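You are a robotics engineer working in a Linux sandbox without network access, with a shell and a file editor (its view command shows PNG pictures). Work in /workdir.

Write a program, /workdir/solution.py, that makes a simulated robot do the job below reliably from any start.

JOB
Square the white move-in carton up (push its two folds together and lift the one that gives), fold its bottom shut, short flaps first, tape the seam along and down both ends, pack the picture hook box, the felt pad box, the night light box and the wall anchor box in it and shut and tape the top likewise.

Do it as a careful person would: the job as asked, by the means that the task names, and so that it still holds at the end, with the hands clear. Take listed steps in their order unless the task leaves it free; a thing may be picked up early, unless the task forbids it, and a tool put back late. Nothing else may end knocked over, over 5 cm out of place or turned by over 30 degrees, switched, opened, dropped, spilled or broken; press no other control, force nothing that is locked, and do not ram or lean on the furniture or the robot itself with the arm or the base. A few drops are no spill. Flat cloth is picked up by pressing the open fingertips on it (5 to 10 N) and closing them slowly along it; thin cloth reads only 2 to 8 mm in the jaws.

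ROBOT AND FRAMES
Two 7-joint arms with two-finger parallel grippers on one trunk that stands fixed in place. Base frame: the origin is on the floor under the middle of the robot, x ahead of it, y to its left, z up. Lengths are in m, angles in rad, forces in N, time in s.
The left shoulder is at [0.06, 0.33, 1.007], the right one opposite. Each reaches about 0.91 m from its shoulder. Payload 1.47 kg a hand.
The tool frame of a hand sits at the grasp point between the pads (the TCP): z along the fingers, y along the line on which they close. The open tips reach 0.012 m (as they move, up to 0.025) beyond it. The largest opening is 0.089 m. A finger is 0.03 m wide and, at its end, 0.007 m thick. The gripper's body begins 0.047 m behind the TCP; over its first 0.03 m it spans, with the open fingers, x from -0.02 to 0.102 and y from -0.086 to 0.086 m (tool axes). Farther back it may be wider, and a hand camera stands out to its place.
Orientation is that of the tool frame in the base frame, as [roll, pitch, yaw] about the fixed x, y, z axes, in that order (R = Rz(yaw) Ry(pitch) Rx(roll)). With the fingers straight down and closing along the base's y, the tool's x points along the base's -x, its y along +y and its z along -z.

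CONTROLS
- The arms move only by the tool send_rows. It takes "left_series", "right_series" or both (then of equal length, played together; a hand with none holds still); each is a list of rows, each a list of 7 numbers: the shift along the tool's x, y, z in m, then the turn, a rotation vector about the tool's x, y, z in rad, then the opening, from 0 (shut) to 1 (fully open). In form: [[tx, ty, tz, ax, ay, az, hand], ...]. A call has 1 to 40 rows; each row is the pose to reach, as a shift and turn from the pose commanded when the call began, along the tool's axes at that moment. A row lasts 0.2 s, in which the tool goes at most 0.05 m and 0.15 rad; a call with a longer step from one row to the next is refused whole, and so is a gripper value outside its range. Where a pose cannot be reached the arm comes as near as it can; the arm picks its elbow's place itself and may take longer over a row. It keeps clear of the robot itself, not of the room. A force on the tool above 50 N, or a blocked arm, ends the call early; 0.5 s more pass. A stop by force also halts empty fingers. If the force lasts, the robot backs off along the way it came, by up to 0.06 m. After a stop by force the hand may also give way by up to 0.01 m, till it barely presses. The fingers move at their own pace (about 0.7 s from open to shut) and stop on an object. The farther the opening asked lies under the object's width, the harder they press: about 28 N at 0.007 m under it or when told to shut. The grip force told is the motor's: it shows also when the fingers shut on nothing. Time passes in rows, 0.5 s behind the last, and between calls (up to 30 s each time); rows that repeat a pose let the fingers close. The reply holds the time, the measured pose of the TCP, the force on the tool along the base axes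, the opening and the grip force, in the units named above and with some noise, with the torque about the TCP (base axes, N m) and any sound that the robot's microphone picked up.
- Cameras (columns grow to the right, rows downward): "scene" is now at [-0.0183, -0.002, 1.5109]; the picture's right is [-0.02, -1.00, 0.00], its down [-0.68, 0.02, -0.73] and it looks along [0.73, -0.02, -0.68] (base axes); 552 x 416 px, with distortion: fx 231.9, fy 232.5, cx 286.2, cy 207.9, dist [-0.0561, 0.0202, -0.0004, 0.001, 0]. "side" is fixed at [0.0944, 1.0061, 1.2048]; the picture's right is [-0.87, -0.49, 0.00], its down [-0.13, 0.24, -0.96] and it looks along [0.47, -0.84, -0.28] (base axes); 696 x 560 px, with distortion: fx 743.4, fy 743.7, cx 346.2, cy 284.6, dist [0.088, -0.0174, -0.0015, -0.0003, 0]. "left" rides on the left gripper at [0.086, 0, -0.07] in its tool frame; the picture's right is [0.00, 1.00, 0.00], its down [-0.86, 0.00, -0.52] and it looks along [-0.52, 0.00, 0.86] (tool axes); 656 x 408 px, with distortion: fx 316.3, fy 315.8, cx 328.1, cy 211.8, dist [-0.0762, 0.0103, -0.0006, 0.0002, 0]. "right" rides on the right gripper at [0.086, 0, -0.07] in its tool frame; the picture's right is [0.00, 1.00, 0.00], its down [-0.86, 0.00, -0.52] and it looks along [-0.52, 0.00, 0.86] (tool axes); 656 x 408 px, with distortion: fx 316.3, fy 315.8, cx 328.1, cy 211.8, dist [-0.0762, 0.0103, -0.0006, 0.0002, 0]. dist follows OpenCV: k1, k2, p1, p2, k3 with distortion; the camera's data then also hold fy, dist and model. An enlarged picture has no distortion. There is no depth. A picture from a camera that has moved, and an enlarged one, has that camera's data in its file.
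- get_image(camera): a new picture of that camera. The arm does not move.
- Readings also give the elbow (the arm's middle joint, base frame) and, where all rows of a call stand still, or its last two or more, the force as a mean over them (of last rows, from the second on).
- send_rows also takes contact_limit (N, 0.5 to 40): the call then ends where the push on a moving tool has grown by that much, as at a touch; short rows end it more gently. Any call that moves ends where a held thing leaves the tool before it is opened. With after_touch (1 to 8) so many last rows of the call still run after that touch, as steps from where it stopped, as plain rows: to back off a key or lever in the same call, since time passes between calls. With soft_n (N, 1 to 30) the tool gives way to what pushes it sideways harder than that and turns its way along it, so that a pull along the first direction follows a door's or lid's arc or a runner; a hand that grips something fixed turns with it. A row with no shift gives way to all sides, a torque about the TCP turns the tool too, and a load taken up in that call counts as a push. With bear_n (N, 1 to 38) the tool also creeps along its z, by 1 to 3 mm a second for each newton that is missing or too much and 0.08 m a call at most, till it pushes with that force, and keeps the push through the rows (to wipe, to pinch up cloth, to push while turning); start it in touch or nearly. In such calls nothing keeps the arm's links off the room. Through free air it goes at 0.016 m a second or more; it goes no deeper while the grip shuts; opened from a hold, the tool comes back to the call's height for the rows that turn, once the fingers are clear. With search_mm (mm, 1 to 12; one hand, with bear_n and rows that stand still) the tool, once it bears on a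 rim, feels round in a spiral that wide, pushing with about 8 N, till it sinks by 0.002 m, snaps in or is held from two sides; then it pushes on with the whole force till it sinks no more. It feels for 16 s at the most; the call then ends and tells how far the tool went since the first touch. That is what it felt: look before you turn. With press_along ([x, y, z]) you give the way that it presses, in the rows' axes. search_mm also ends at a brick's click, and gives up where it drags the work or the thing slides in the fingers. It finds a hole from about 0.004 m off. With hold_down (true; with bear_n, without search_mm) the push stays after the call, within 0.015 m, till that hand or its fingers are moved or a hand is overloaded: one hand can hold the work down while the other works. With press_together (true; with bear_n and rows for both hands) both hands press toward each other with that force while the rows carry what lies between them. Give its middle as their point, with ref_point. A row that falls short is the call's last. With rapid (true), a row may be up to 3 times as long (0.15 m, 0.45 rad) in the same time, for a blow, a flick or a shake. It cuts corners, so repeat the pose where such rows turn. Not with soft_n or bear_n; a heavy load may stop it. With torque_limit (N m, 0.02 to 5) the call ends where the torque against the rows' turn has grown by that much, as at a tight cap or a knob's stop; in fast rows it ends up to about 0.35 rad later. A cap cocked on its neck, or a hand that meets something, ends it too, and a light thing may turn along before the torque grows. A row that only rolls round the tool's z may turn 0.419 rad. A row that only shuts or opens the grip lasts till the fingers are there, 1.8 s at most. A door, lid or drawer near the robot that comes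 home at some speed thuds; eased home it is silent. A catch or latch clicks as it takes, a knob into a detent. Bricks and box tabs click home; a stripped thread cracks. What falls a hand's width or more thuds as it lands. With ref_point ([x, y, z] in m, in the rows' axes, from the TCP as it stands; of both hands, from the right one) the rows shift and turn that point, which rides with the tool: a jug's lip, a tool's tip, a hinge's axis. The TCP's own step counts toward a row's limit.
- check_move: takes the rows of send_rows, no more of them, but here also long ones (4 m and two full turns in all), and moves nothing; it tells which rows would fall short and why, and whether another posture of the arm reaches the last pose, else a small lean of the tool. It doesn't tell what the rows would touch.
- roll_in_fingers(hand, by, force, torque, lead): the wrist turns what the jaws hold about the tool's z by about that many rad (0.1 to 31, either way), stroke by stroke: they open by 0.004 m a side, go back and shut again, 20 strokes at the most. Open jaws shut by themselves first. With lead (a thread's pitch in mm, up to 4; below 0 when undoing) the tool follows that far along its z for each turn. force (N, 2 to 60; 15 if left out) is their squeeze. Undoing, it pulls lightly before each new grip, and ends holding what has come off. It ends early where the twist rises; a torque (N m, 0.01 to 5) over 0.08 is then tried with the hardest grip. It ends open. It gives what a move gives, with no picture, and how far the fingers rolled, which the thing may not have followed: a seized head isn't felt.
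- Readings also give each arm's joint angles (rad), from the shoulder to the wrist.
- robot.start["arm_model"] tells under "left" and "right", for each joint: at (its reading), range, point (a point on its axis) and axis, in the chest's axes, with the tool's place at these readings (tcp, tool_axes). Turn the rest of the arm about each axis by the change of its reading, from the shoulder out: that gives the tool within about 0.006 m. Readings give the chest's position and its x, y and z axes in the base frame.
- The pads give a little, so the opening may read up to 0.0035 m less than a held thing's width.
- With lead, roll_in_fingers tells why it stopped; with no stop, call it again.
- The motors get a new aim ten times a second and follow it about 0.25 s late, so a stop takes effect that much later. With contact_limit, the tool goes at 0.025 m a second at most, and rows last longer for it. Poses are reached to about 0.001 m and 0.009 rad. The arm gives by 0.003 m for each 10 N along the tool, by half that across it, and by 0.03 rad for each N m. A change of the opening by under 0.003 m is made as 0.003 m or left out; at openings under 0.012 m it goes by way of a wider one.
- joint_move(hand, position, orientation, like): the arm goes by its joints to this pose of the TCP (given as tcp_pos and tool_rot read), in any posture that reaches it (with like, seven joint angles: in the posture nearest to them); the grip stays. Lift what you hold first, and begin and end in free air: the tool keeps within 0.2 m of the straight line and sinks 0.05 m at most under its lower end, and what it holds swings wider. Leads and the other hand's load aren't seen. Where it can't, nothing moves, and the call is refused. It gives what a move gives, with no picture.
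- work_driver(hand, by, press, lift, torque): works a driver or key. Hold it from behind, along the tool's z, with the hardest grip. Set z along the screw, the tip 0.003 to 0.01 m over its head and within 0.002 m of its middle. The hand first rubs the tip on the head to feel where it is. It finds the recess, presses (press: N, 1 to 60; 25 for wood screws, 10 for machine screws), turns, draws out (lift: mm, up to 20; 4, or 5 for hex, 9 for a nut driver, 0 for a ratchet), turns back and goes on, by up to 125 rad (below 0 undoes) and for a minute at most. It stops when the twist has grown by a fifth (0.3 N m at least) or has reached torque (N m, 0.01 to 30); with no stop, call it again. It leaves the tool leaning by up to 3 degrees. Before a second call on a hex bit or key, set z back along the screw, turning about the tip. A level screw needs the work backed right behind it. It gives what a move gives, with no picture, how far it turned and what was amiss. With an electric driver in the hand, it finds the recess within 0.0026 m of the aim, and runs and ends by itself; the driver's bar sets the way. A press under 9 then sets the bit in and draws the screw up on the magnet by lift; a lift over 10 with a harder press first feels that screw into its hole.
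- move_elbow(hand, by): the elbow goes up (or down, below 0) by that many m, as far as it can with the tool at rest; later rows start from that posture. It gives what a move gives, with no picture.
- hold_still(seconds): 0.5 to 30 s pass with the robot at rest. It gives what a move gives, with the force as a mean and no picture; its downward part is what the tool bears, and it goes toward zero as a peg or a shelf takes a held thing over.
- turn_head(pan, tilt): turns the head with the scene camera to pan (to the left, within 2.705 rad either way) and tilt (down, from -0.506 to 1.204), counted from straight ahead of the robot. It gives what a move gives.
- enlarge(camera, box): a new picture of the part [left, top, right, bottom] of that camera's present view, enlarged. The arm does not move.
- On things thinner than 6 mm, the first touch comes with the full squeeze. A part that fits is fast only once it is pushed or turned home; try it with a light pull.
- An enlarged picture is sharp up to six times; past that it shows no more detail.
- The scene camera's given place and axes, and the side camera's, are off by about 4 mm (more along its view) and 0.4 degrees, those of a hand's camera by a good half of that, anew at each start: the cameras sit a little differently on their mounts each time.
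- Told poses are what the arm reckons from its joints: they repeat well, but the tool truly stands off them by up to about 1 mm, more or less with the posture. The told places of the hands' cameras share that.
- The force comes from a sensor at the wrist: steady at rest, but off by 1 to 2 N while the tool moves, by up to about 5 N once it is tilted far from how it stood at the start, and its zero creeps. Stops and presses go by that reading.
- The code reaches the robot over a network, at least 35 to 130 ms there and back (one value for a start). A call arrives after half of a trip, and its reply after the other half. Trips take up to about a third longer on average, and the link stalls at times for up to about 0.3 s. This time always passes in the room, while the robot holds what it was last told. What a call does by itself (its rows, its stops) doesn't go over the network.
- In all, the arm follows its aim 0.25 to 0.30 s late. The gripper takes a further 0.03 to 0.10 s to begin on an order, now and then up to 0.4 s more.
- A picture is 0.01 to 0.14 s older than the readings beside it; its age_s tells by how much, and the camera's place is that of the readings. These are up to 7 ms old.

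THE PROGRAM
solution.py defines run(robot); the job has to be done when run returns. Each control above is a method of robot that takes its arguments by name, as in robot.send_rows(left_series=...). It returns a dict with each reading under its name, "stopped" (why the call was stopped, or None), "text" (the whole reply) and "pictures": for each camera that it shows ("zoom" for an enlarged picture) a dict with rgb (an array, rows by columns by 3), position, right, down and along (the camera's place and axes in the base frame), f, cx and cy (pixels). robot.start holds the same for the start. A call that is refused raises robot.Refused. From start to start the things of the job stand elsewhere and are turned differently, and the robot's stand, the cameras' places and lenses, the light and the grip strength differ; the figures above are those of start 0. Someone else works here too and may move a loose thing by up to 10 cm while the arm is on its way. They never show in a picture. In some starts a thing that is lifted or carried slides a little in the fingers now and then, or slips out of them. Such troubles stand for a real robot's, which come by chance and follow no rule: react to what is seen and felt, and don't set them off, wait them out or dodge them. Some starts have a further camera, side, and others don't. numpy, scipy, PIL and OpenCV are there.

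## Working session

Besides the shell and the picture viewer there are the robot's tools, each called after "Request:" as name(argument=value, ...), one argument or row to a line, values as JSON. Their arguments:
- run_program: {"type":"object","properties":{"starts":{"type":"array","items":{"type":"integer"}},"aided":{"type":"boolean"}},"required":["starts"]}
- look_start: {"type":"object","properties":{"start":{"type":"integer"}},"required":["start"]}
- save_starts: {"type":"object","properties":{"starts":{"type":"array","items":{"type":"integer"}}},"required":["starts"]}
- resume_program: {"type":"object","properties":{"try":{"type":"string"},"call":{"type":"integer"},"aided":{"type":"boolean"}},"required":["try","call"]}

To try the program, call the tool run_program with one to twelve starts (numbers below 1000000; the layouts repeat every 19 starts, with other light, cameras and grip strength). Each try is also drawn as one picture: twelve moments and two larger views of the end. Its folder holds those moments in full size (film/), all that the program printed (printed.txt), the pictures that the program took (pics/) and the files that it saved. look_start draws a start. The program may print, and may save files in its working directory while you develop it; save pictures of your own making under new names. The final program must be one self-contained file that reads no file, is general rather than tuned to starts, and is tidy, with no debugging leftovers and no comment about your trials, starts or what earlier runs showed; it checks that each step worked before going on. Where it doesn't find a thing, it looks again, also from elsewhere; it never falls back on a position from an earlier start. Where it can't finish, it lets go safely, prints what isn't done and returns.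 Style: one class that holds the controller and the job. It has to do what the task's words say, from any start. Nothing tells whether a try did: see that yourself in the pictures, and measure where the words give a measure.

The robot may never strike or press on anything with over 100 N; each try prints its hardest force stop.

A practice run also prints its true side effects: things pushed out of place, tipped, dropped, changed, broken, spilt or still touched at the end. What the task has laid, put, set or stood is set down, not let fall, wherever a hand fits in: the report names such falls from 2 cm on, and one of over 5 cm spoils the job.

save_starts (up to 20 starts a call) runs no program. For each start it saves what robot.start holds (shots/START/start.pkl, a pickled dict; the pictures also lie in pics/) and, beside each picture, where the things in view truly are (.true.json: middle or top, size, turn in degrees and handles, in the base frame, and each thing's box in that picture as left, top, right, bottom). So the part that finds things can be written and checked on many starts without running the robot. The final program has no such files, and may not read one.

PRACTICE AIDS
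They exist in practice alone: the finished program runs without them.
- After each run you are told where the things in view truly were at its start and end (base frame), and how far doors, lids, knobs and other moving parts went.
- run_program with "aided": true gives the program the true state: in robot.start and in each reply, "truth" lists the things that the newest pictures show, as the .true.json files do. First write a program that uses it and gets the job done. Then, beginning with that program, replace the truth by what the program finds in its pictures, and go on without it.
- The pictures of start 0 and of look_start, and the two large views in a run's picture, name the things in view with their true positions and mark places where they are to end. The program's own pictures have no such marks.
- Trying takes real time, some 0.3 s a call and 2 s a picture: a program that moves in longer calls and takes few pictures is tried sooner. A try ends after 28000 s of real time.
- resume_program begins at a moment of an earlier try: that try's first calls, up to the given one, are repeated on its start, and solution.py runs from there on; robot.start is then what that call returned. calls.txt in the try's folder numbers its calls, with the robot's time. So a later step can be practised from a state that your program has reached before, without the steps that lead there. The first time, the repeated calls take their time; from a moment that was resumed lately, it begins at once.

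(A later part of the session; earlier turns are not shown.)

View /workdir/v/a.png

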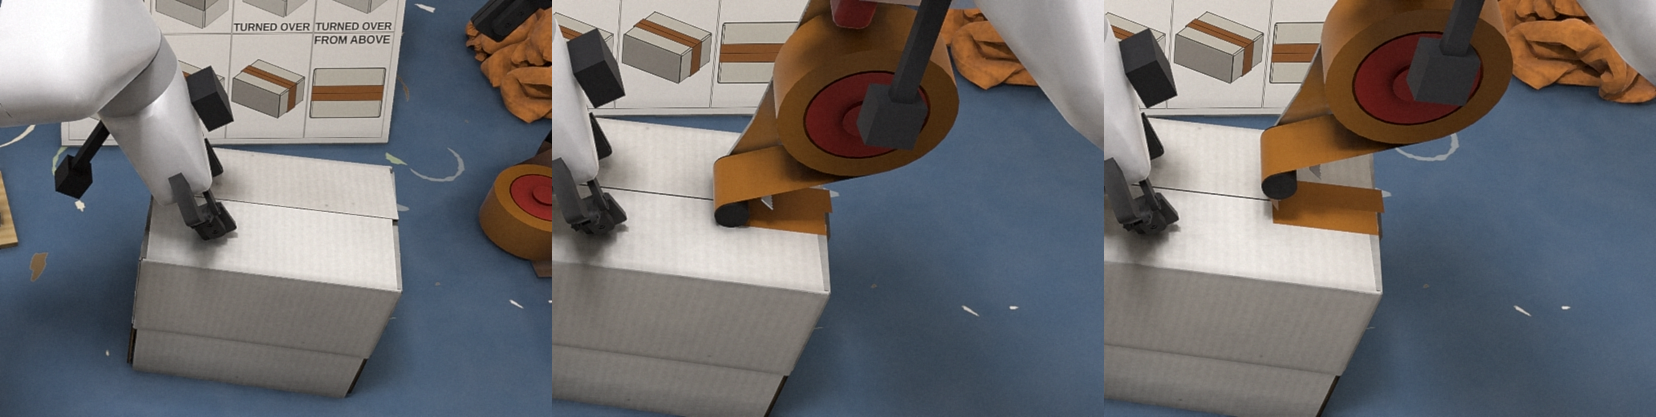

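```bash
cd /workdir; ls; wc -l lib.py; cat lib.py
```

```text
cam.py
e.py
exp1.py
kin.py
lib.py
lib0.py
m.sh
mont.py
pics
plan.py
runs
shots
solution.py
start0
summ.py
t.py
v
157 lib.py
import numpy as np, json, math, pickle
from scipy.spatial.transform import Rotation as Rot
from PIL import Image
np.set_printoptions(precision=4,suppress=True,linewidth=200)
A=np.array
def rpy(r): return Rot.from_euler('xyz',r).as_matrix()
def torpy(R): return Rot.from_matrix(R).as_euler('xyz').tolist()
def unit(v): v=np.array(v,float); return v/np.linalg.norm(v)
def rot(axis,deg): return Rot.from_rotvec(unit(axis)*math.radians(deg)).as_matrix()
def frame(z,y):
    z=unit(z);y=np.array(y,float);y=unit(y-z*(y@z))
    return np.column_stack([np.cross(y,z),y,z])
def framex(z,x):
    z=unit(z);x=np.array(x,float);x=unit(x-z*(x@z))
    return np.column_stack([x,np.cross(z,x),z])
LOG=open('log.txt','w') if __name__!='lib' else None
def log(*a):
    print(*a,file=LOG,flush=True)
class B:
    def __init__(s,robot):
        s.r=robot; s.last=robot.start; s.n=0; s.truths=[]
        s.cmd={h:s.meas(h) for h in('left','right')}
        s.op={h:(1.0 if s.last[h+'_width']>0.087 else 0.0 if s.last[h+'_finger_force']>5 else s.last[h+'_width']/0.089) for h in s.cmd}
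        s.T={}; s.cams={k:v for k,v in robot.start.get('pictures',{}).items() if k in('scene','side')}
        s.note(robot.start)
    def meas(s,h): return (np.array(s.last[h+'_tcp_pos']),rpy(s.last[h+'_tool_rot']))
    def note(s,r):
        for t in r.get('truth') or []: s.T[t['name'].replace('white move-in carton','C').strip()]=t
        s.cur={t['name'].replace('white move-in carton','C').strip():t for t in r.get('truth') or []}
        s.truths.append((s.n,s.cur)); pickle.dump(s.truths,open('truths.pkl','wb'))
    def state(s):
        o=[]
        for n,t in sorted(s.cur.items()):
            if 'now' in t:
                if abs(t['now'])>0.5 and not n.endswith(('back wall',)): o.append(''.join(w[0] if w!='back' else 'k' for w in n.split()[1:])+'=%g'%t['now'])
            elif n=='C' or n=='red tape gun' and t['centre'][2]>0.7695: o.append(f"{n[-3:]}{t['centre']}y{t['yaw']}t{t['tilt']}")
        return ' '.join(o)
    def call(s,name,**kw):
        r=getattr(s.r,name)(**kw); s.n+=1; s.note(r)
        if 'left_tcp_pos' in r: s.last=r
        return r
    def pic(s,cam,box=None):
        r=s.call('get_image',camera=cam) if box is None else s.call('enlarge',camera=cam,box=list(box))
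        return list(r['pictures'].values())[0]
    def zoom(s,cam,p,half):
        c=s.cams.get(cam)
        if c is None: c=s.cams[cam]=s.pic(cam)
        d=A(p)-c['position'];z=d@c['along'];u=c['cx']+c['f']*(d@c['right'])/z;v=c['cy']+c['f']*(d@c['down'])/z;w=c['f']*half/z
        return s.pic(cam,[int(u-w),int(v-0.77*w),int(u+w),int(v+0.77*w)])
    def path(s,left=None,right=None,step=0.04,ast=0.12,**kw):
        """lists of (p,R,op) waypoints, equal length if both"""
        W={h:w for h,w in(('left',left),('right',right)) if w}
        N=len(next(iter(W.values()))); rows={h:[] for h in W}; cur={h:(*s.cmd[h],s.op[h]) for h in W}
        for i in range(N):
            nx={}
            n=1
            for h in W:
                w=list(W[h][i])+[None]*3
                nx[h]=(cur[h][0] if w[0] is None else np.array(w[0],float),cur[h][1] if w[1] is None else w[1],cur[h][2] if w[2] is None else w[2])
                n=max(n,math.ceil(np.linalg.norm(nx[h][0]-cur[h][0])/step-1e-6),math.ceil(Rot.from_matrix(cur[h][1].T@nx[h][1]).magnitude()/ast-1e-6))
            for h in W:
                rv=Rot.from_matrix(cur[h][1].T@nx[h][1]).as_rotvec()
                for k in range(1,n+1):
                    rows[h].append((cur[h][0]+(nx[h][0]-cur[h][0])*k/n,cur[h][1]@Rot.from_rotvec(rv*k/n).as_matrix(),nx[h][2]))
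                cur[h]=nx[h]
        M=len(next(iter(rows.values()))); i=0
        while i<M:
            j=min(M,i+40)
            for h in W:
                for k in range(i,j):
                    if k>i and Rot.from_matrix(s.cmd[h][1].T@rows[h][k][1]).magnitude()>2.6: j=k;break
            a={}
            for h in W:
                p0,R0=s.cmd[h]
                a[h+'_series']=[[float(x) for x in(*(R0.T@(p-p0)),*Rot.from_matrix(R0.T@R).as_rotvec(),o)] for p,R,o in rows[h][i:j]]
            r=s.call('send_rows',**a,**kw)
            msg=''
            for h in W:
                p,R,o=rows[h][j-1]; s.op[h]=o; mp,mR=s.meas(h)
                e=np.linalg.norm(mp-p); ea=Rot.from_matrix(mR.T@R).magnitude(); F=np.linalg.norm(r[h+'_ft_force'])
                if r['stopped'] or 'out of reach' in r['text'] or any(k in kw for k in('soft_n','bear_n')): s.cmd[h]=(mp,mR); msg+=f' {h} OFF {e:.4f} {ea:.3f}'
                else:
                    s.cmd[h]=(p,R)
                    if e>0.003: msg+=f' {h[0]}err{(mp-p).round(4)}'
            s.show(msg,W)
            i=j
            if r['stopped'] or 'out of reach' in r['text']: break
        return r
    def show(s,msg='',W=('left','right')):
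        r=s.last
        extra=[l for l in r['text'].split('\n') if not l.startswith(('clock','left_','right_','chest','head','left joints','right joints','stops so far'))]
        log(s.n,'t=%.1f'%r['clock'],*[f"{h[0].upper()}{r[h+'_tcp_pos']} F{r[h+'_ft_force']} w{r[h+'_width']}" for h in W],msg,*[e[:90] for e in extra],'|',s.state())
    def go(s,h,p=None,R=None,op=None,**kw): return s.path(**{h:[(p,R,op)]},**kw)
    def jm(s,h,p,R,like=None):
        kw={} if like is None else dict(like=[float(x) for x in like])
        s.call('joint_move',hand=h,position=[float(x) for x in p],orientation=torpy(R),**kw); s.cmd[h]=s.meas(h); s.show('jm',[h]); log('   q',s.last[h+'_joint angles'])
    def hold(s,t=0.5): s.call('hold_still',seconds=t); s.show('hold')

def tip(p,R): return A(p,float)-R[:,2]*0.0245
def sind(a): return math.sin(math.radians(a))
def cosd(a): return math.cos(math.radians(a))
DOWN=framex([0,0,-1],[-1,0,0])
Z=A([0,0,1.])
def gunR(T,lean):
    gx=-Z*cosd(lean)-T*sind(lean); gy=-T*cosd(lean)+Z*sind(lean); return np.column_stack([gx,gy,np.cross(gx,gy)])
FWD=framex([0,0,-1],[1,0,0])
def reach(g): return math.sqrt(0.055**2-(g/2-0.009)**2)-0.0298
def home(b):
    for hh,y in(('right',-0.36),('left',0.25)): b.jm(hh,[0.45,y,1.05],FWD,like=[0,-0.28,0,2.09,0,1.33,0])
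def roll(b,c0,c1,u,a0=60,a1=-30,top=0.90,gap=0.03,half=0.1135,pre=0.007):
    h=np.cross(Z,u); g=0.07
    Rl=framex(u*sind(28)-Z*cosd(28),-u)
    def L(c,d): return (c-u*(half+d)-Rl[:,2]*0.0245+Rl[:,0]*0.012,Rl,0)
    def Rr(c,a,d):
        e=Z*cosd(a)-h*sind(a); R=framex(-u*sind(20)-e*cosd(20),u)
        return (c+u*(half+d)-R[:,2]*reach(g)+R[:,0]*0.012,R,g/0.089)
    b.path(left=[L(c0+Z*0.2,gap)],right=[Rr(c0+Z*0.2,a0,gap)])
    log(b.last['left_joint angles'],b.last['right_joint angles'])
    b.path(left=[L(c0,gap)],right=[Rr(c0,a0,gap)])
    b.zoom('scene',c0,0.35)
    b.path(left=[L(c0,-pre)],right=[Rr(c0,a0,-pre)],step=0.006)
    b.zoom('scene',c0,0.35)
    up0=c0.copy();up0[2]=top; up1=c1.copy();up1[2]=top
    b.path(left=[L(up0,-pre)],right=[Rr(up0,a0,-pre)],step=0.02)
    ts=np.linspace(0,1,15)[1:]
    b.path(left=[L(up0+(up1-up0)*t,-pre) for t in ts],right=[Rr(up0+(up1-up0)*t,a0+(a1-a0)*t,-pre) for t in ts])
    b.zoom('scene',c1,0.35)
    b.path(left=[L(c1,-pre)],right=[Rr(c1,a1,-pre)],step=0.01)
    log(b.last['left_joint angles'],b.last['right_joint angles'])
    b.zoom('scene',c1,0.35)
    b.path(left=[L(c1,gap)],right=[Rr(c1,a1,gap)],step=0.006)
    b.path(left=[L(c1+Z*0.2,gap+0.03)],right=[Rr(c1+Z*0.2,20,gap+0.03)])
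    b.zoom('scene',c1,0.35)
def shortarc(b,c,u,a0,a1,r=0.055):
    def S(s,th,r=r,off=0.0):
        lean=np.interp(th,[90,140],[10,2])
        R=framex(-s*u*sind(lean)-Z*cosd(lean),s*u)
        P=c+s*u*0.1095+r*(-s*sind(th)*u+cosd(th)*Z)+(0.0035+off)*(s*cosd(th)*u+sind(th)*Z)
        return (P-R[:,2]*0.0245+R[:,0]*np.interp(th,[70,90],[0.011,-0.011]),R,0)
    if a0 is None:
        b.path(left=[(S(-1,0,0.13,0.02)),S(-1,0,off=0.02)],right=[S(1,0,0.13,0.02),S(1,0,off=0.02)]); a0=-5
    T=np.linspace(a0,a1,int(abs(a1-a0)/10)+2)[1:]
    b.path(left=[S(-1,t) for t in T],right=[S(1,t) for t in T])
def longarc(b,c,u,a0,a1,r=0.055):
    h=np.cross(Z,u)
    def S(s,th,r=r,off=0.0):
        R=framex(-s*u*sind(30)-Z*cosd(30),s*u)
        P=c+s*u*0.012+s*h*0.075+r*(-s*sind(th)*h+cosd(th)*Z)+(0.0035+off)*(s*cosd(th)*h+sind(th)*Z)
        return (P-R[:,2]*0.0245-R[:,0]*0.011+s*h*0.006*(th<80),R,0)
    if a0 is None:
        b.path(left=[(S(-1,0,0.13,0.02)),S(-1,0,off=0.02)],right=[S(1,0,0.13,0.02),S(1,0,off=0.02)]); a0=-5
    T=np.linspace(a0,a1,int(abs(a1-a0)/10)+2)[1:]
    b.path(left=[S(-1,t) for t in T],right=[S(1,t) for t in T])
    return np.linalg.norm(b.last['left_ft_force'])
Rg=framex([sind(45),0,-cosd(45)],[0,0,1]); GOFF=A([0.198,-0.033,-0.003])
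def gpose(p,T,lean): G=gunR(T,lean); return A(p)-G@GOFF,G@Rg
def roller(b): p,R=b.meas('right'); return p+R@Rg.T@GOFF
```

```bash
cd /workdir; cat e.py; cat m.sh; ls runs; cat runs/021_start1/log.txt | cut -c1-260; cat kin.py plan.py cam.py
```

```text
def run(robot):
    b=B(robot)
    b.go('left',b.cmd['left'][0]-Z*0.007,step=0.003); b.go('left',b.cmd['left'][0]-Z*0.004,step=0.003)
    g=A([0.562,-0.592,0.773])
    b.go('right',g+[-0.04,0,0.2],FWD); b.go('right',g+[-0.04,0,0.14],Rg); log(b.last['right_joint angles'])
    b.go('right',g+[-0.04,0,0.04],op=0.55)
    b.go('right',g,step=0.02); log(b.last['right_joint angles'])
    b.go('right',op=0)
    b.go('right',g+[0,0,0.06],step=0.01)
    b.go('right',g+[-0.03,0.02,0.33],step=0.03); log(b.last['right_joint angles'])
    u=A([cosd(-100),sind(-100),0]); T=-u; w=A([0.503,-0.319,0.92])+u*0.002
    p1,R1=gpose(w+u*0.15-Z*0.03,T,0); p0=b.cmd['right'][0]
    b.path(right=[(p0+(p1-p0)*k/6,rot(Z,-10*k/6)@Rg@rot(Z,-30*k)) for k in range(1,7)]+[(p1,R1)])
    log(b.last['right_joint angles'])
    if 'out of reach' in b.last['text']: return
    b.go('right',*gpose(w+u*0.025-Z*0.065,T,0))
    b.go('right',*gpose(w+u*0.002-Z*0.065,T,0),step=0.004); b.hold(1)
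    b.go('right',*gpose(w+u*0.002-Z*0.035,T,0),step=0.004)
    b.go('right',*gpose(w+u*0.002-Z*0.003,T,0),step=0.004)
    for a in(25,50,70,90): b.go('right',*gpose(w+u*(0.0125-0.010*cosd(a))*cosd(a)+Z*(0.0125-0.003)*sind(a),T,0),step=0.003)
    for k in range(3): b.go('right',*gpose(w-u*0.025*(k+1)+Z*0.009,T,0),step=0.005)
    b.hold(0.5)
    b.zoom('scene',w,0.2)
    b.go('right',*gpose(w-u*0.085+Z*0.04,T,0),step=0.005)
    b.zoom('scene',w,0.2)
#!/bin/bash
# m.sh [cols] [scale] [glob-regex]: log + montage of the newest run's pictures
d=$(ls -d runs/* | sort | tail -1); echo $d
[ -z "$NOLOG" ] && cut -c1-${W:-330} $d/log.txt | tail -${N:-60}
f=$(ls $d/pics/*.png | grep -v '/000_' | grep -E "${3:-.}")
[ -n "$f" ] && python3 mont.py v/a.png ${1:-3} ${2:-1} $f && echo $f | tr ' ' '\n' | xargs -n1 basename | tr '\n' ' '
002_start0
003_start12
004_start1
005_start1
006_start1
007_start1
008_start1
009_start1
010_start1
011_start1
012_start1
013_start1
014_start1
015_start1
016_start1
017_start1
018_start1
019_start1
020_start1
021_start1
1 t=188.5 L[0.5212, -0.145, 0.9396] F[-1.5, 0.2, 13.4] w0.0751  | C[0.448, -0.192, 0.866]y-100.0t90 kbf=90.2 ktf=2.1 fbf=90.2 ftf=0.6 lbf=92.5 lw=87.4 rbf=89.9 rw=87.4
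2 t=189.5 L[0.5216, -0.1453, 0.9391] F[-1.2, -0.8, 16.6] w0.076  lerr[-0.0004 -0.0013  0.0054] | C[0.449, -0.192, 0.866]y-100.0t90 kbf=90.3 ktf=2.6 fbf=90.3 lbf=92.5 lw=87.4 rbf=90 rw=87.4
3 t=193.7 R[0.523, -0.592, 0.9728] F[0.0, 0.3, 0.0] w0.0  | C[0.449, -0.192, 0.866]y-100.0t90 kbf=90.3 ktf=2.6 fbf=90.3 lbf=92.5 lw=87.4 rbf=90 rw=87.4
4 t=195.8 R[0.5224, -0.5923, 0.9124] F[-0.2, -0.1, 0.2] w0.0  | C[0.449, -0.192, 0.866]y-100.0t90 kbf=90.3 fbf=90.3 lbf=92.5 lw=87.4 rbf=90 rw=87.4
[-0.492, 0.045, -0.068, 2.339, 1.431, 0.394, -1.836]
5 t=197.0 R[0.5223, -0.592, 0.8128] F[-0.1, -0.1, 0.0] w0.0492  | C[0.449, -0.192, 0.866]y-100.0t90 kbf=90.3 fbf=90.3 lbf=92.5 lw=87.4 rbf=90 rw=87.4
6 t=199.0 R[0.562, -0.5918, 0.7722] F[0.0, 0.2, 0.2] w0.0492  | C[0.449, -0.192, 0.866]y-100.0t90 kbf=90.3 fbf=90.3 lbf=92.5 lw=87.4 rbf=90 rw=87.4
[-0.463, 0.485, -0.065, 2.122, 1.997, 0.424, -2.396]
7 t=200.3 R[0.5615, -0.5918, 0.7724] F[-1.2, 0.5, 1.4] w0.0221  | C[0.449, -0.192, 0.866]y-100.0t90 kbf=90.3 fbf=90.3 lbf=92.5 lw=87.4 rbf=90 rw=87.4
8 t=202.1 R[0.5616, -0.5916, 0.8325] F[-0.2, 0.1, -4.1] w0.0221  | C[0.449, -0.192, 0.866]y-100.0t90 kbf=90.3 fbf=90.3 lbf=92.5 lw=87.4 rbf=90 rw=87.4 gun[0.619, -0.575, 0.829]y0.0t0
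9 t=205.5 R[0.5327, -0.5724, 1.1021] F[-0.1, 0.2, -4.1] w0.0221  | C[0.449, -0.192, 0.866]y-100.0t90 kbf=90.3 fbf=90.3 lbf=92.5 lw=87.4 rbf=90 rw=87.4 gun[0.59, -0.555, 1.099]y0.0t0
[-0.511, -0.255, -0.061, 2.204, 0.7, 0.618, -1.037]
10 t=211.2 R[0.4796, -0.5126, 1.0903] F[0.1, -0.1, -3.9] w0.0221  | C[0.449, -0.192, 0.866]y-100.0t90 kbf=90.3 fbf=90.3 lbf=92.5 lw=87.4 rbf=90 rw=87.4 gun[0.481, -0.509, 1.03]y72.0t86
11 t=213.2 R[0.4694, -0.5004, 1.0876] F[-0.1, 0.1, -4.0] w0.0221  | C[0.449, -0.192, 0.866]y-100.0t90 kbf=90.3 fbf=90.3 lbf=92.5 lw=87.4 rbf=90 rw=87.4 gun[0.469, -0.518, 1.03]y138.0t90
[0.199, -0.738, -0.602, 2.571, -0.485, 0.461, -3.046]
12 t=214.6 R[0.4907, -0.3778, 1.0524] F[-0.2, 0.0, -4.0] w0.0221  | C[0.449, -0.192, 0.866]y-100.0t90 kbf=90.3 fbf=90.3 lbf=92.5 lw=87.4 rbf=90 rw=87.4 gun[0.491, -0.396, 0.995]y141.0t90
13 t=216.4 R[0.4942, -0.3578, 1.0517] F[-1.4, -4.3, -3.8] w0.0221  rerr[ 0.0006 -0.0029 -0.0013] | C[0.449, -0.192, 0.866]y-100.0t90 kbf=90.3 fbf=90.3 lbf=92.5 lw=87.4 rbf=90 rw=87.4 gun[0.494, -0.378, 0.995]y-109.0t90
14 t=218.0 L[0.5215, -0.1454, 0.939] F[-1.4, -0.5, 16.0] w0.076 R[0.4945, -0.3575, 1.0518] F[-1.4, -4.2, -3.8] w0.0221 hold | C[0.449, -0.192, 0.866]y-100.0t90 kbf=90.3 fbf=90.3 lbf=92.5 lw=87.4 rbf=90 rw=87.4 gun[0.494, -0.377, 0.995]y-110.0t90
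15 t=220.2 R[0.4945, -0.3575, 1.0816] F[-1.3, -4.1, -4.2] w0.0221  rerr[ 0.0009 -0.0026 -0.0014] heard: rip | C[0.449, -0.192, 0.867]y-100.0t90 kbf=90.3 fbf=90.3 lbf=92.5 lw=87.4 rbf=90 rw=87.4 gun[0.494, -0.377, 1.025]y-108.0t90
16 t=222.4 R[0.4947, -0.3572, 1.114] F[-0.9, -4.0, -4.5] w0.0221  heard: rip | C[0.449, -0.192, 0.867]y-100.0t90 kbf=90.3 fbf=90.3 lbf=92.5 lw=87.4 rbf=90 rw=87.4 gun[0.495, -0.377, 1.057]y-108.0t90
17 t=223.7 R[0.4945, -0.3566, 1.1221] F[-0.2, -1.4, -3.4] w0.0221  | C[0.449, -0.192, 0.866]y-100.0t90 kbf=90.3 fbf=90.3 lbf=92.5 lw=87.4 rbf=90 rw=87.4 gun[0.495, -0.375, 1.065]y-104.0t90
18 t=224.7 R[0.4943, -0.3562, 1.1253] F[0.0, -0.2, -3.9] w0.0221  | C[0.449, -0.192, 0.866]y-100.0t90 kbf=90.3 fbf=90.3 lbf=92.5 lw=87.4 rbf=90 rw=87.4 gun[0.495, -0.375, 1.068]y-109.0t90
19 t=225.5 R[0.4944, -0.3565, 1.1265] F[-0.1, 0.1, -4.0] w0.0221  | C[0.449, -0.192, 0.866]y-100.0t90 kbf=90.3 fbf=90.3 lbf=92.5 lw=87.4 rbf=90 rw=87.4 gun[0.495, -0.375, 1.069]y-109.0t90
20 t=226.7 R[0.4955, -0.3532, 1.128] F[0.0, -0.4, -3.1] w0.0221  | C[0.449, -0.192, 0.866]y-100.0t90 kbf=90.3 fbf=90.3 lbf=92.5 lw=87.4 rbf=90 rw=87.4 gun[0.496, -0.372, 1.071]y-98.0t90
21 t=228.6 R[0.4992, -0.3277, 1.1296] F[0.0, -0.7, 3.3] w0.0221  heard: rip | C[0.449, -0.192, 0.866]y-100.0t90 kbf=90.3 fbf=90.3 lbf=92.5 lw=87.4 rbf=90 rw=87.4 gun[0.5, -0.346, 1.072]y-87.0t90
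22 t=230.2 R[0.5034, -0.3042, 1.1296] F[0.2, -0.8, 3.0] w0.0221  heard: rip | C[0.449, -0.192, 0.866]y-100.0t90 kbf=90.3 fbf=90.3 lbf=92.5 lw=87.4 rbf=90 rw=87.4 gun[0.504, -0.322, 1.072]y-82.0t90
23 t=231.8 R[0.5079, -0.2795, 1.1294] F[0.0, -0.9, 3.1] w0.0221  heard: rip | C[0.449, -0.192, 0.866]y-100.0t90 kbf=90.3 fbf=90.3 lbf=92.5 lw=87.4 rbf=90 rw=87.4 gun[0.508, -0.298, 1.072]y-89.0t90
24 t=232.9 L[0.5216, -0.1455, 0.9388] F[-1.3, -0.4, 15.8] w0.0756 R[0.5079, -0.2794, 1.1294] F[0.0, -0.9, 3.1] w0.0221 hold | C[0.449, -0.192, 0.866]y-100.0t90 kbf=90.3 fbf=90.3 lbf=92.5 lw=87.4 rbf=90.1 rw=87.4 gun[0.508, -0.297, 1.072]y-86.0t90
27 t=235.2 R[0.5101, -0.2693, 1.1581] F[0.0, 0.1, -4.2] w0.0221  | C[0.449, -0.192, 0.866]y-100.0t90 kbf=90.3 fbf=90.3 lbf=92.5 lw=87.4 rbf=90.1 rw=87.4 gun[0.51, -0.288, 1.101]y-121.0t90
import numpy as np, pickle
from scipy.spatial.transform import Rotation as Rot
st=pickle.load(open('/workdir/shots/0/start.pkl','rb'))
def rotm(a,t):
    K=np.array([[0,-a[2],a[1]],[a[2],0,-a[0]],[-a[1],a[0],0]]); return np.eye(3)+np.sin(t)*K+(1-np.cos(t))*K@K
class Arm:
    def __init__(s,h):
        m=st['arm_model'][h]; c=np.array(st['chest position'])
        s.q0=np.array(m['at']);s.rng=np.array(m['range']);s.pt=np.array(m['point'])+c;s.ax=np.array(m['axis']);s.ax/=np.linalg.norm(s.ax,axis=1)[:,None]
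        s.tcp=np.array(m['tcp'])+c;s.R=np.array(m['tool_axes']).T
    def fk(s,q):
        R=np.eye(3);t=np.zeros(3);P=[];Z=[]
        for i in range(7):
            P.append(R@s.pt[i]+t);Z.append(R@s.ax[i])
            Ri=rotm(s.ax[i],q[i]-s.q0[i]); t=t+R@(s.pt[i]-Ri@s.pt[i]);R=R@Ri
        return R@s.tcp+t,R@s.R,np.array(P),np.array(Z)
    def ik(s,p,R,q=None,it=80):
        q=s.q0.copy() if q is None else np.array(q,float)
        for _ in range(it):
            x,M,P,Z=s.fk(q); e=np.r_[p-x,0.3*Rot.from_matrix(R@M.T).as_rotvec()]
            if np.linalg.norm(e)<2e-4: break
            J=np.vstack([np.cross(Z,x-P).T,0.3*Z.T])
            dq=J.T@np.linalg.solve(J@J.T+1e-4*np.eye(6),e); dq*=min(1,0.3/max(1e-9,abs(dq).max()))
            q=np.clip(q+dq,s.rng[:,0]+0.02,s.rng[:,1]-0.02)
        return q,np.linalg.norm(e)
ARM={h:Arm(h) for h in('left','right')}
if __name__=='__main__':
    np.set_printoptions(precision=3,suppress=True)
    for h in ARM:
        print(h,ARM[h].fk(np.zeros(7)))
    print(ARM['left'].fk([0.532, -0.351, -0.497, 2.108, -0.168, 1.347, -3.044])[0])
from kin import *
from lib import *
def margin(a,q): return np.minimum(q-a.rng[:,0],a.rng[:,1]-q).min()
def iknull(a,p,R,q,it=30,gain=0.1):
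    q=np.array(q,float); mid=a.rng.mean(1); span=(a.rng[:,1]-a.rng[:,0])/2
    for k in range(it):
        x,M,P,Z=a.fk(q); e=np.r_[p-x,0.3*Rot.from_matrix(R@M.T).as_rotvec()]
        J=np.vstack([np.cross(Z,x-P).T,0.3*Z.T]); Ji=J.T@np.linalg.inv(J@J.T+1e-5*np.eye(6))
        g=-((q-mid)/span)**5/span; g=g+0.6*np.cross(Z,P[3]-P)[:,2]*(np.arange(7)<3)
        dq=Ji@e+(gain if k<it-4 else 0)*(np.eye(7)-Ji@J)@g; dq*=min(1,0.3/max(1e-9,abs(dq).max()))
        q=np.clip(q+dq,a.rng[:,0]+0.01,a.rng[:,1]-0.01)
    x,M,P,Z=a.fk(q); return q,np.linalg.norm(np.r_[p-x,0.3*Rot.from_matrix(R@M.T).as_rotvec()])
def postures(h,p,R,n=16,seed=0):
    a=ARM[h]; rs=np.random.RandomState(seed); out=[]
    for k in range(n):
        q=A([rs.uniform(-1.5,1.5),rs.uniform(0,1),rs.uniform(-1,1),rs.uniform(1,2.3),rs.uniform(-2.5,2.5),rs.uniform(-1,1.8),rs.uniform(-2.5,2.5)])
        q,e=iknull(a,p,R,q,60,0.5)
        if e<1e-3 and not any(abs(q-o).max()<0.5 for o in out): out.append(q)
    return out
def dense(W,step=0.03,ast=0.12):
    o=[W[0]]
    for (p0,R0),(p1,R1) in zip(W,W[1:]):
        rv=Rot.from_matrix(R0.T@R1).as_rotvec(); n=max(1,int(max(np.linalg.norm(A(p1)-p0)/step,np.linalg.norm(rv)/ast)))
        o+=[(A(p0)+(A(p1)-p0)*k/n,R0@Rot.from_rotvec(rv*k/n).as_matrix()) for k in range(1,n+1)]
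    return o
def follow(h,W,n=16,verbose=True):
    a=ARM[h]; res=[]
    for q0 in postures(h,*W[0],n=n):
        q=q0; Q=[]; E=0
        for p,R in dense(W):
            q,e=iknull(a,p,R,q,8); Q.append(q); E=max(E,e)
        Q=A(Q); m=min(margin(a,q) for q in Q); ez=min(a.fk(q)[2][3][2] for q in Q[::3])
        res.append((E,m,q0,q,ez,abs(np.diff(Q,axis=0)).max() if len(Q)>1 else 0))
        if verbose: print(h,'err %.4f margin %.2f elbowz %.2f maxstep %.2f'%(E,m,ez,res[-1][5]),np.round(q0,2),'->',np.round(q,2))
    return res
import numpy as np, json, cv2
from PIL import Image
def load(p):
    p=p[:-4] if p.endswith('.png') else p
    c=json.load(open(p+'.json')); c={k:(np.array(v) if isinstance(v,list) else v) for k,v in c.items()}; c['rgb']=np.array(Image.open(p+'.png').convert('RGB')); return c
def proj(c,P):
    d=np.asarray(P,float)-c['position']; z=d@c['along']; x=d@c['right']/z; y=d@c['down']/z
    if 'dist' in c:
        k1,k2,p1,p2,k3=c['dist']; r=x*x+y*y; s=1+k1*r+k2*r*r+k3*r**3
        x,y=x*s+2*p1*x*y+p2*(r+2*x*x),y*s+p1*(r+2*y*y)+2*p2*x*y
    return np.stack([c['cx']+c['f']*x,c['cy']+c.get('fy',c['f'])*y],-1)
def ray(c,u,v):
    K=np.array([[c['f'],0,c['cx']],[0,c.get('fy',c['f']),c['cy']],[0,0,1]])
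    x,y=cv2.undistortPoints(np.array([[[u,v]]],float),K,np.array(c.get('dist',np.zeros(5)),float))[0,0]
    d=c['along']+x*c['right']+y*c['down']; return d/np.linalg.norm(d)
def hit(c,u,v,z):
    d=ray(c,u,v); return c['position']+d*(z-c['position'][2])/d[2]
def tri(*obs):
    M=np.zeros((3,3));b=np.zeros(3)
    for c,u,v in obs:
        d=ray(c,u,v);Q=np.eye(3)-np.outer(d,d);M+=Q;b+=Q@c['position']
    return np.linalg.solve(M,b)
def ortho(c,z,x0,x1,y0,y1,res=0.0005,grid=0.01):
    # image: up=+x, left=+y
    xs=np.arange(x1,x0,-res);ys=np.arange(y1,y0,-res)
    X,Y=np.meshgrid(xs,ys,indexing='ij');uv=proj(c,np.stack([X,Y,np.full_like(X,z)],-1)).astype(np.float32)
    im=cv2.remap(c['rgb'],uv[...,0],uv[...,1],cv2.INTER_CUBIC)
    if grid:
        for x in np.arange(np.ceil(x0/grid),x1/grid)*grid:
            r=int((x1-x)/res); cv2.putText(im,'%.2f'%x,(0,r),0,0.35,(255,255,0),1)
            for y in np.arange(np.ceil(y0/grid),y1/grid)*grid: cv2.circle(im,(int((y1-y)/res),r),1,(0,255,0),-1)
        for y in np.arange(np.ceil(y0/grid),y1/grid)[::2]*grid: cv2.putText(im,'%.2f'%y,(int((y1-y)/res)-18,12),0,0.35,(255,255,0),1)
    return im
```

View /workdir/v/a.png

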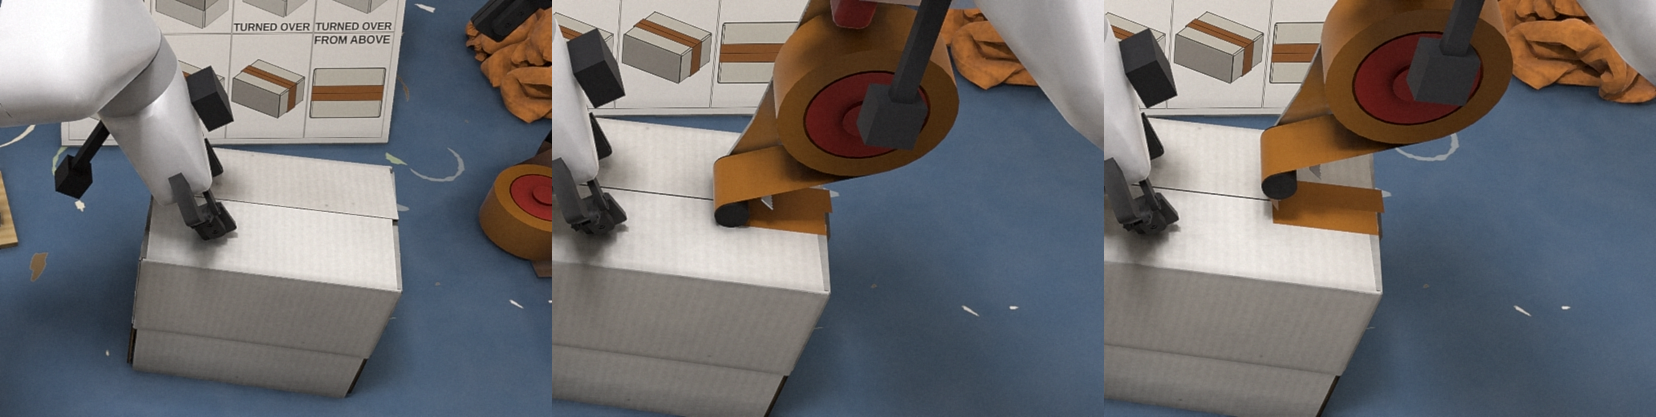

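```bash
cd /workdir; ls v; ls runs/002_start0/pics runs/003_start12/pics; cat runs/021_start1/printed.txt | tail -30; ls runs/021_start1
```

```text
a.png
scenes.png
runs/002_start0/pics:
000_left.json
000_left.png
000_right.json
000_right.png
000_scene.json
000_scene.png
000_side.json
000_side.png
003_scene.json
003_scene.png
004_zoom.json
004_zoom.png
006_right.json
006_right.png
008_right.json
008_right.png
011_right.json
011_right.png
012_zoom.json
012_zoom.png

runs/003_start12/pics:
000_left.json
000_left.png
000_right.json
000_right.png
000_scene.json
000_scene.png
000_side.json
000_side.png
002_right.json
002_right.png
005_right.json
005_right.png
006_zoom.json
006_zoom.png
009_right.json
009_right.png
010_zoom.json
010_zoom.png
012_right.json
012_right.png
013_zoom.json
013_zoom.png
calls.txt
film
film.png
log.txt
pics
printed.txt
solution.py
truths.pkl
```

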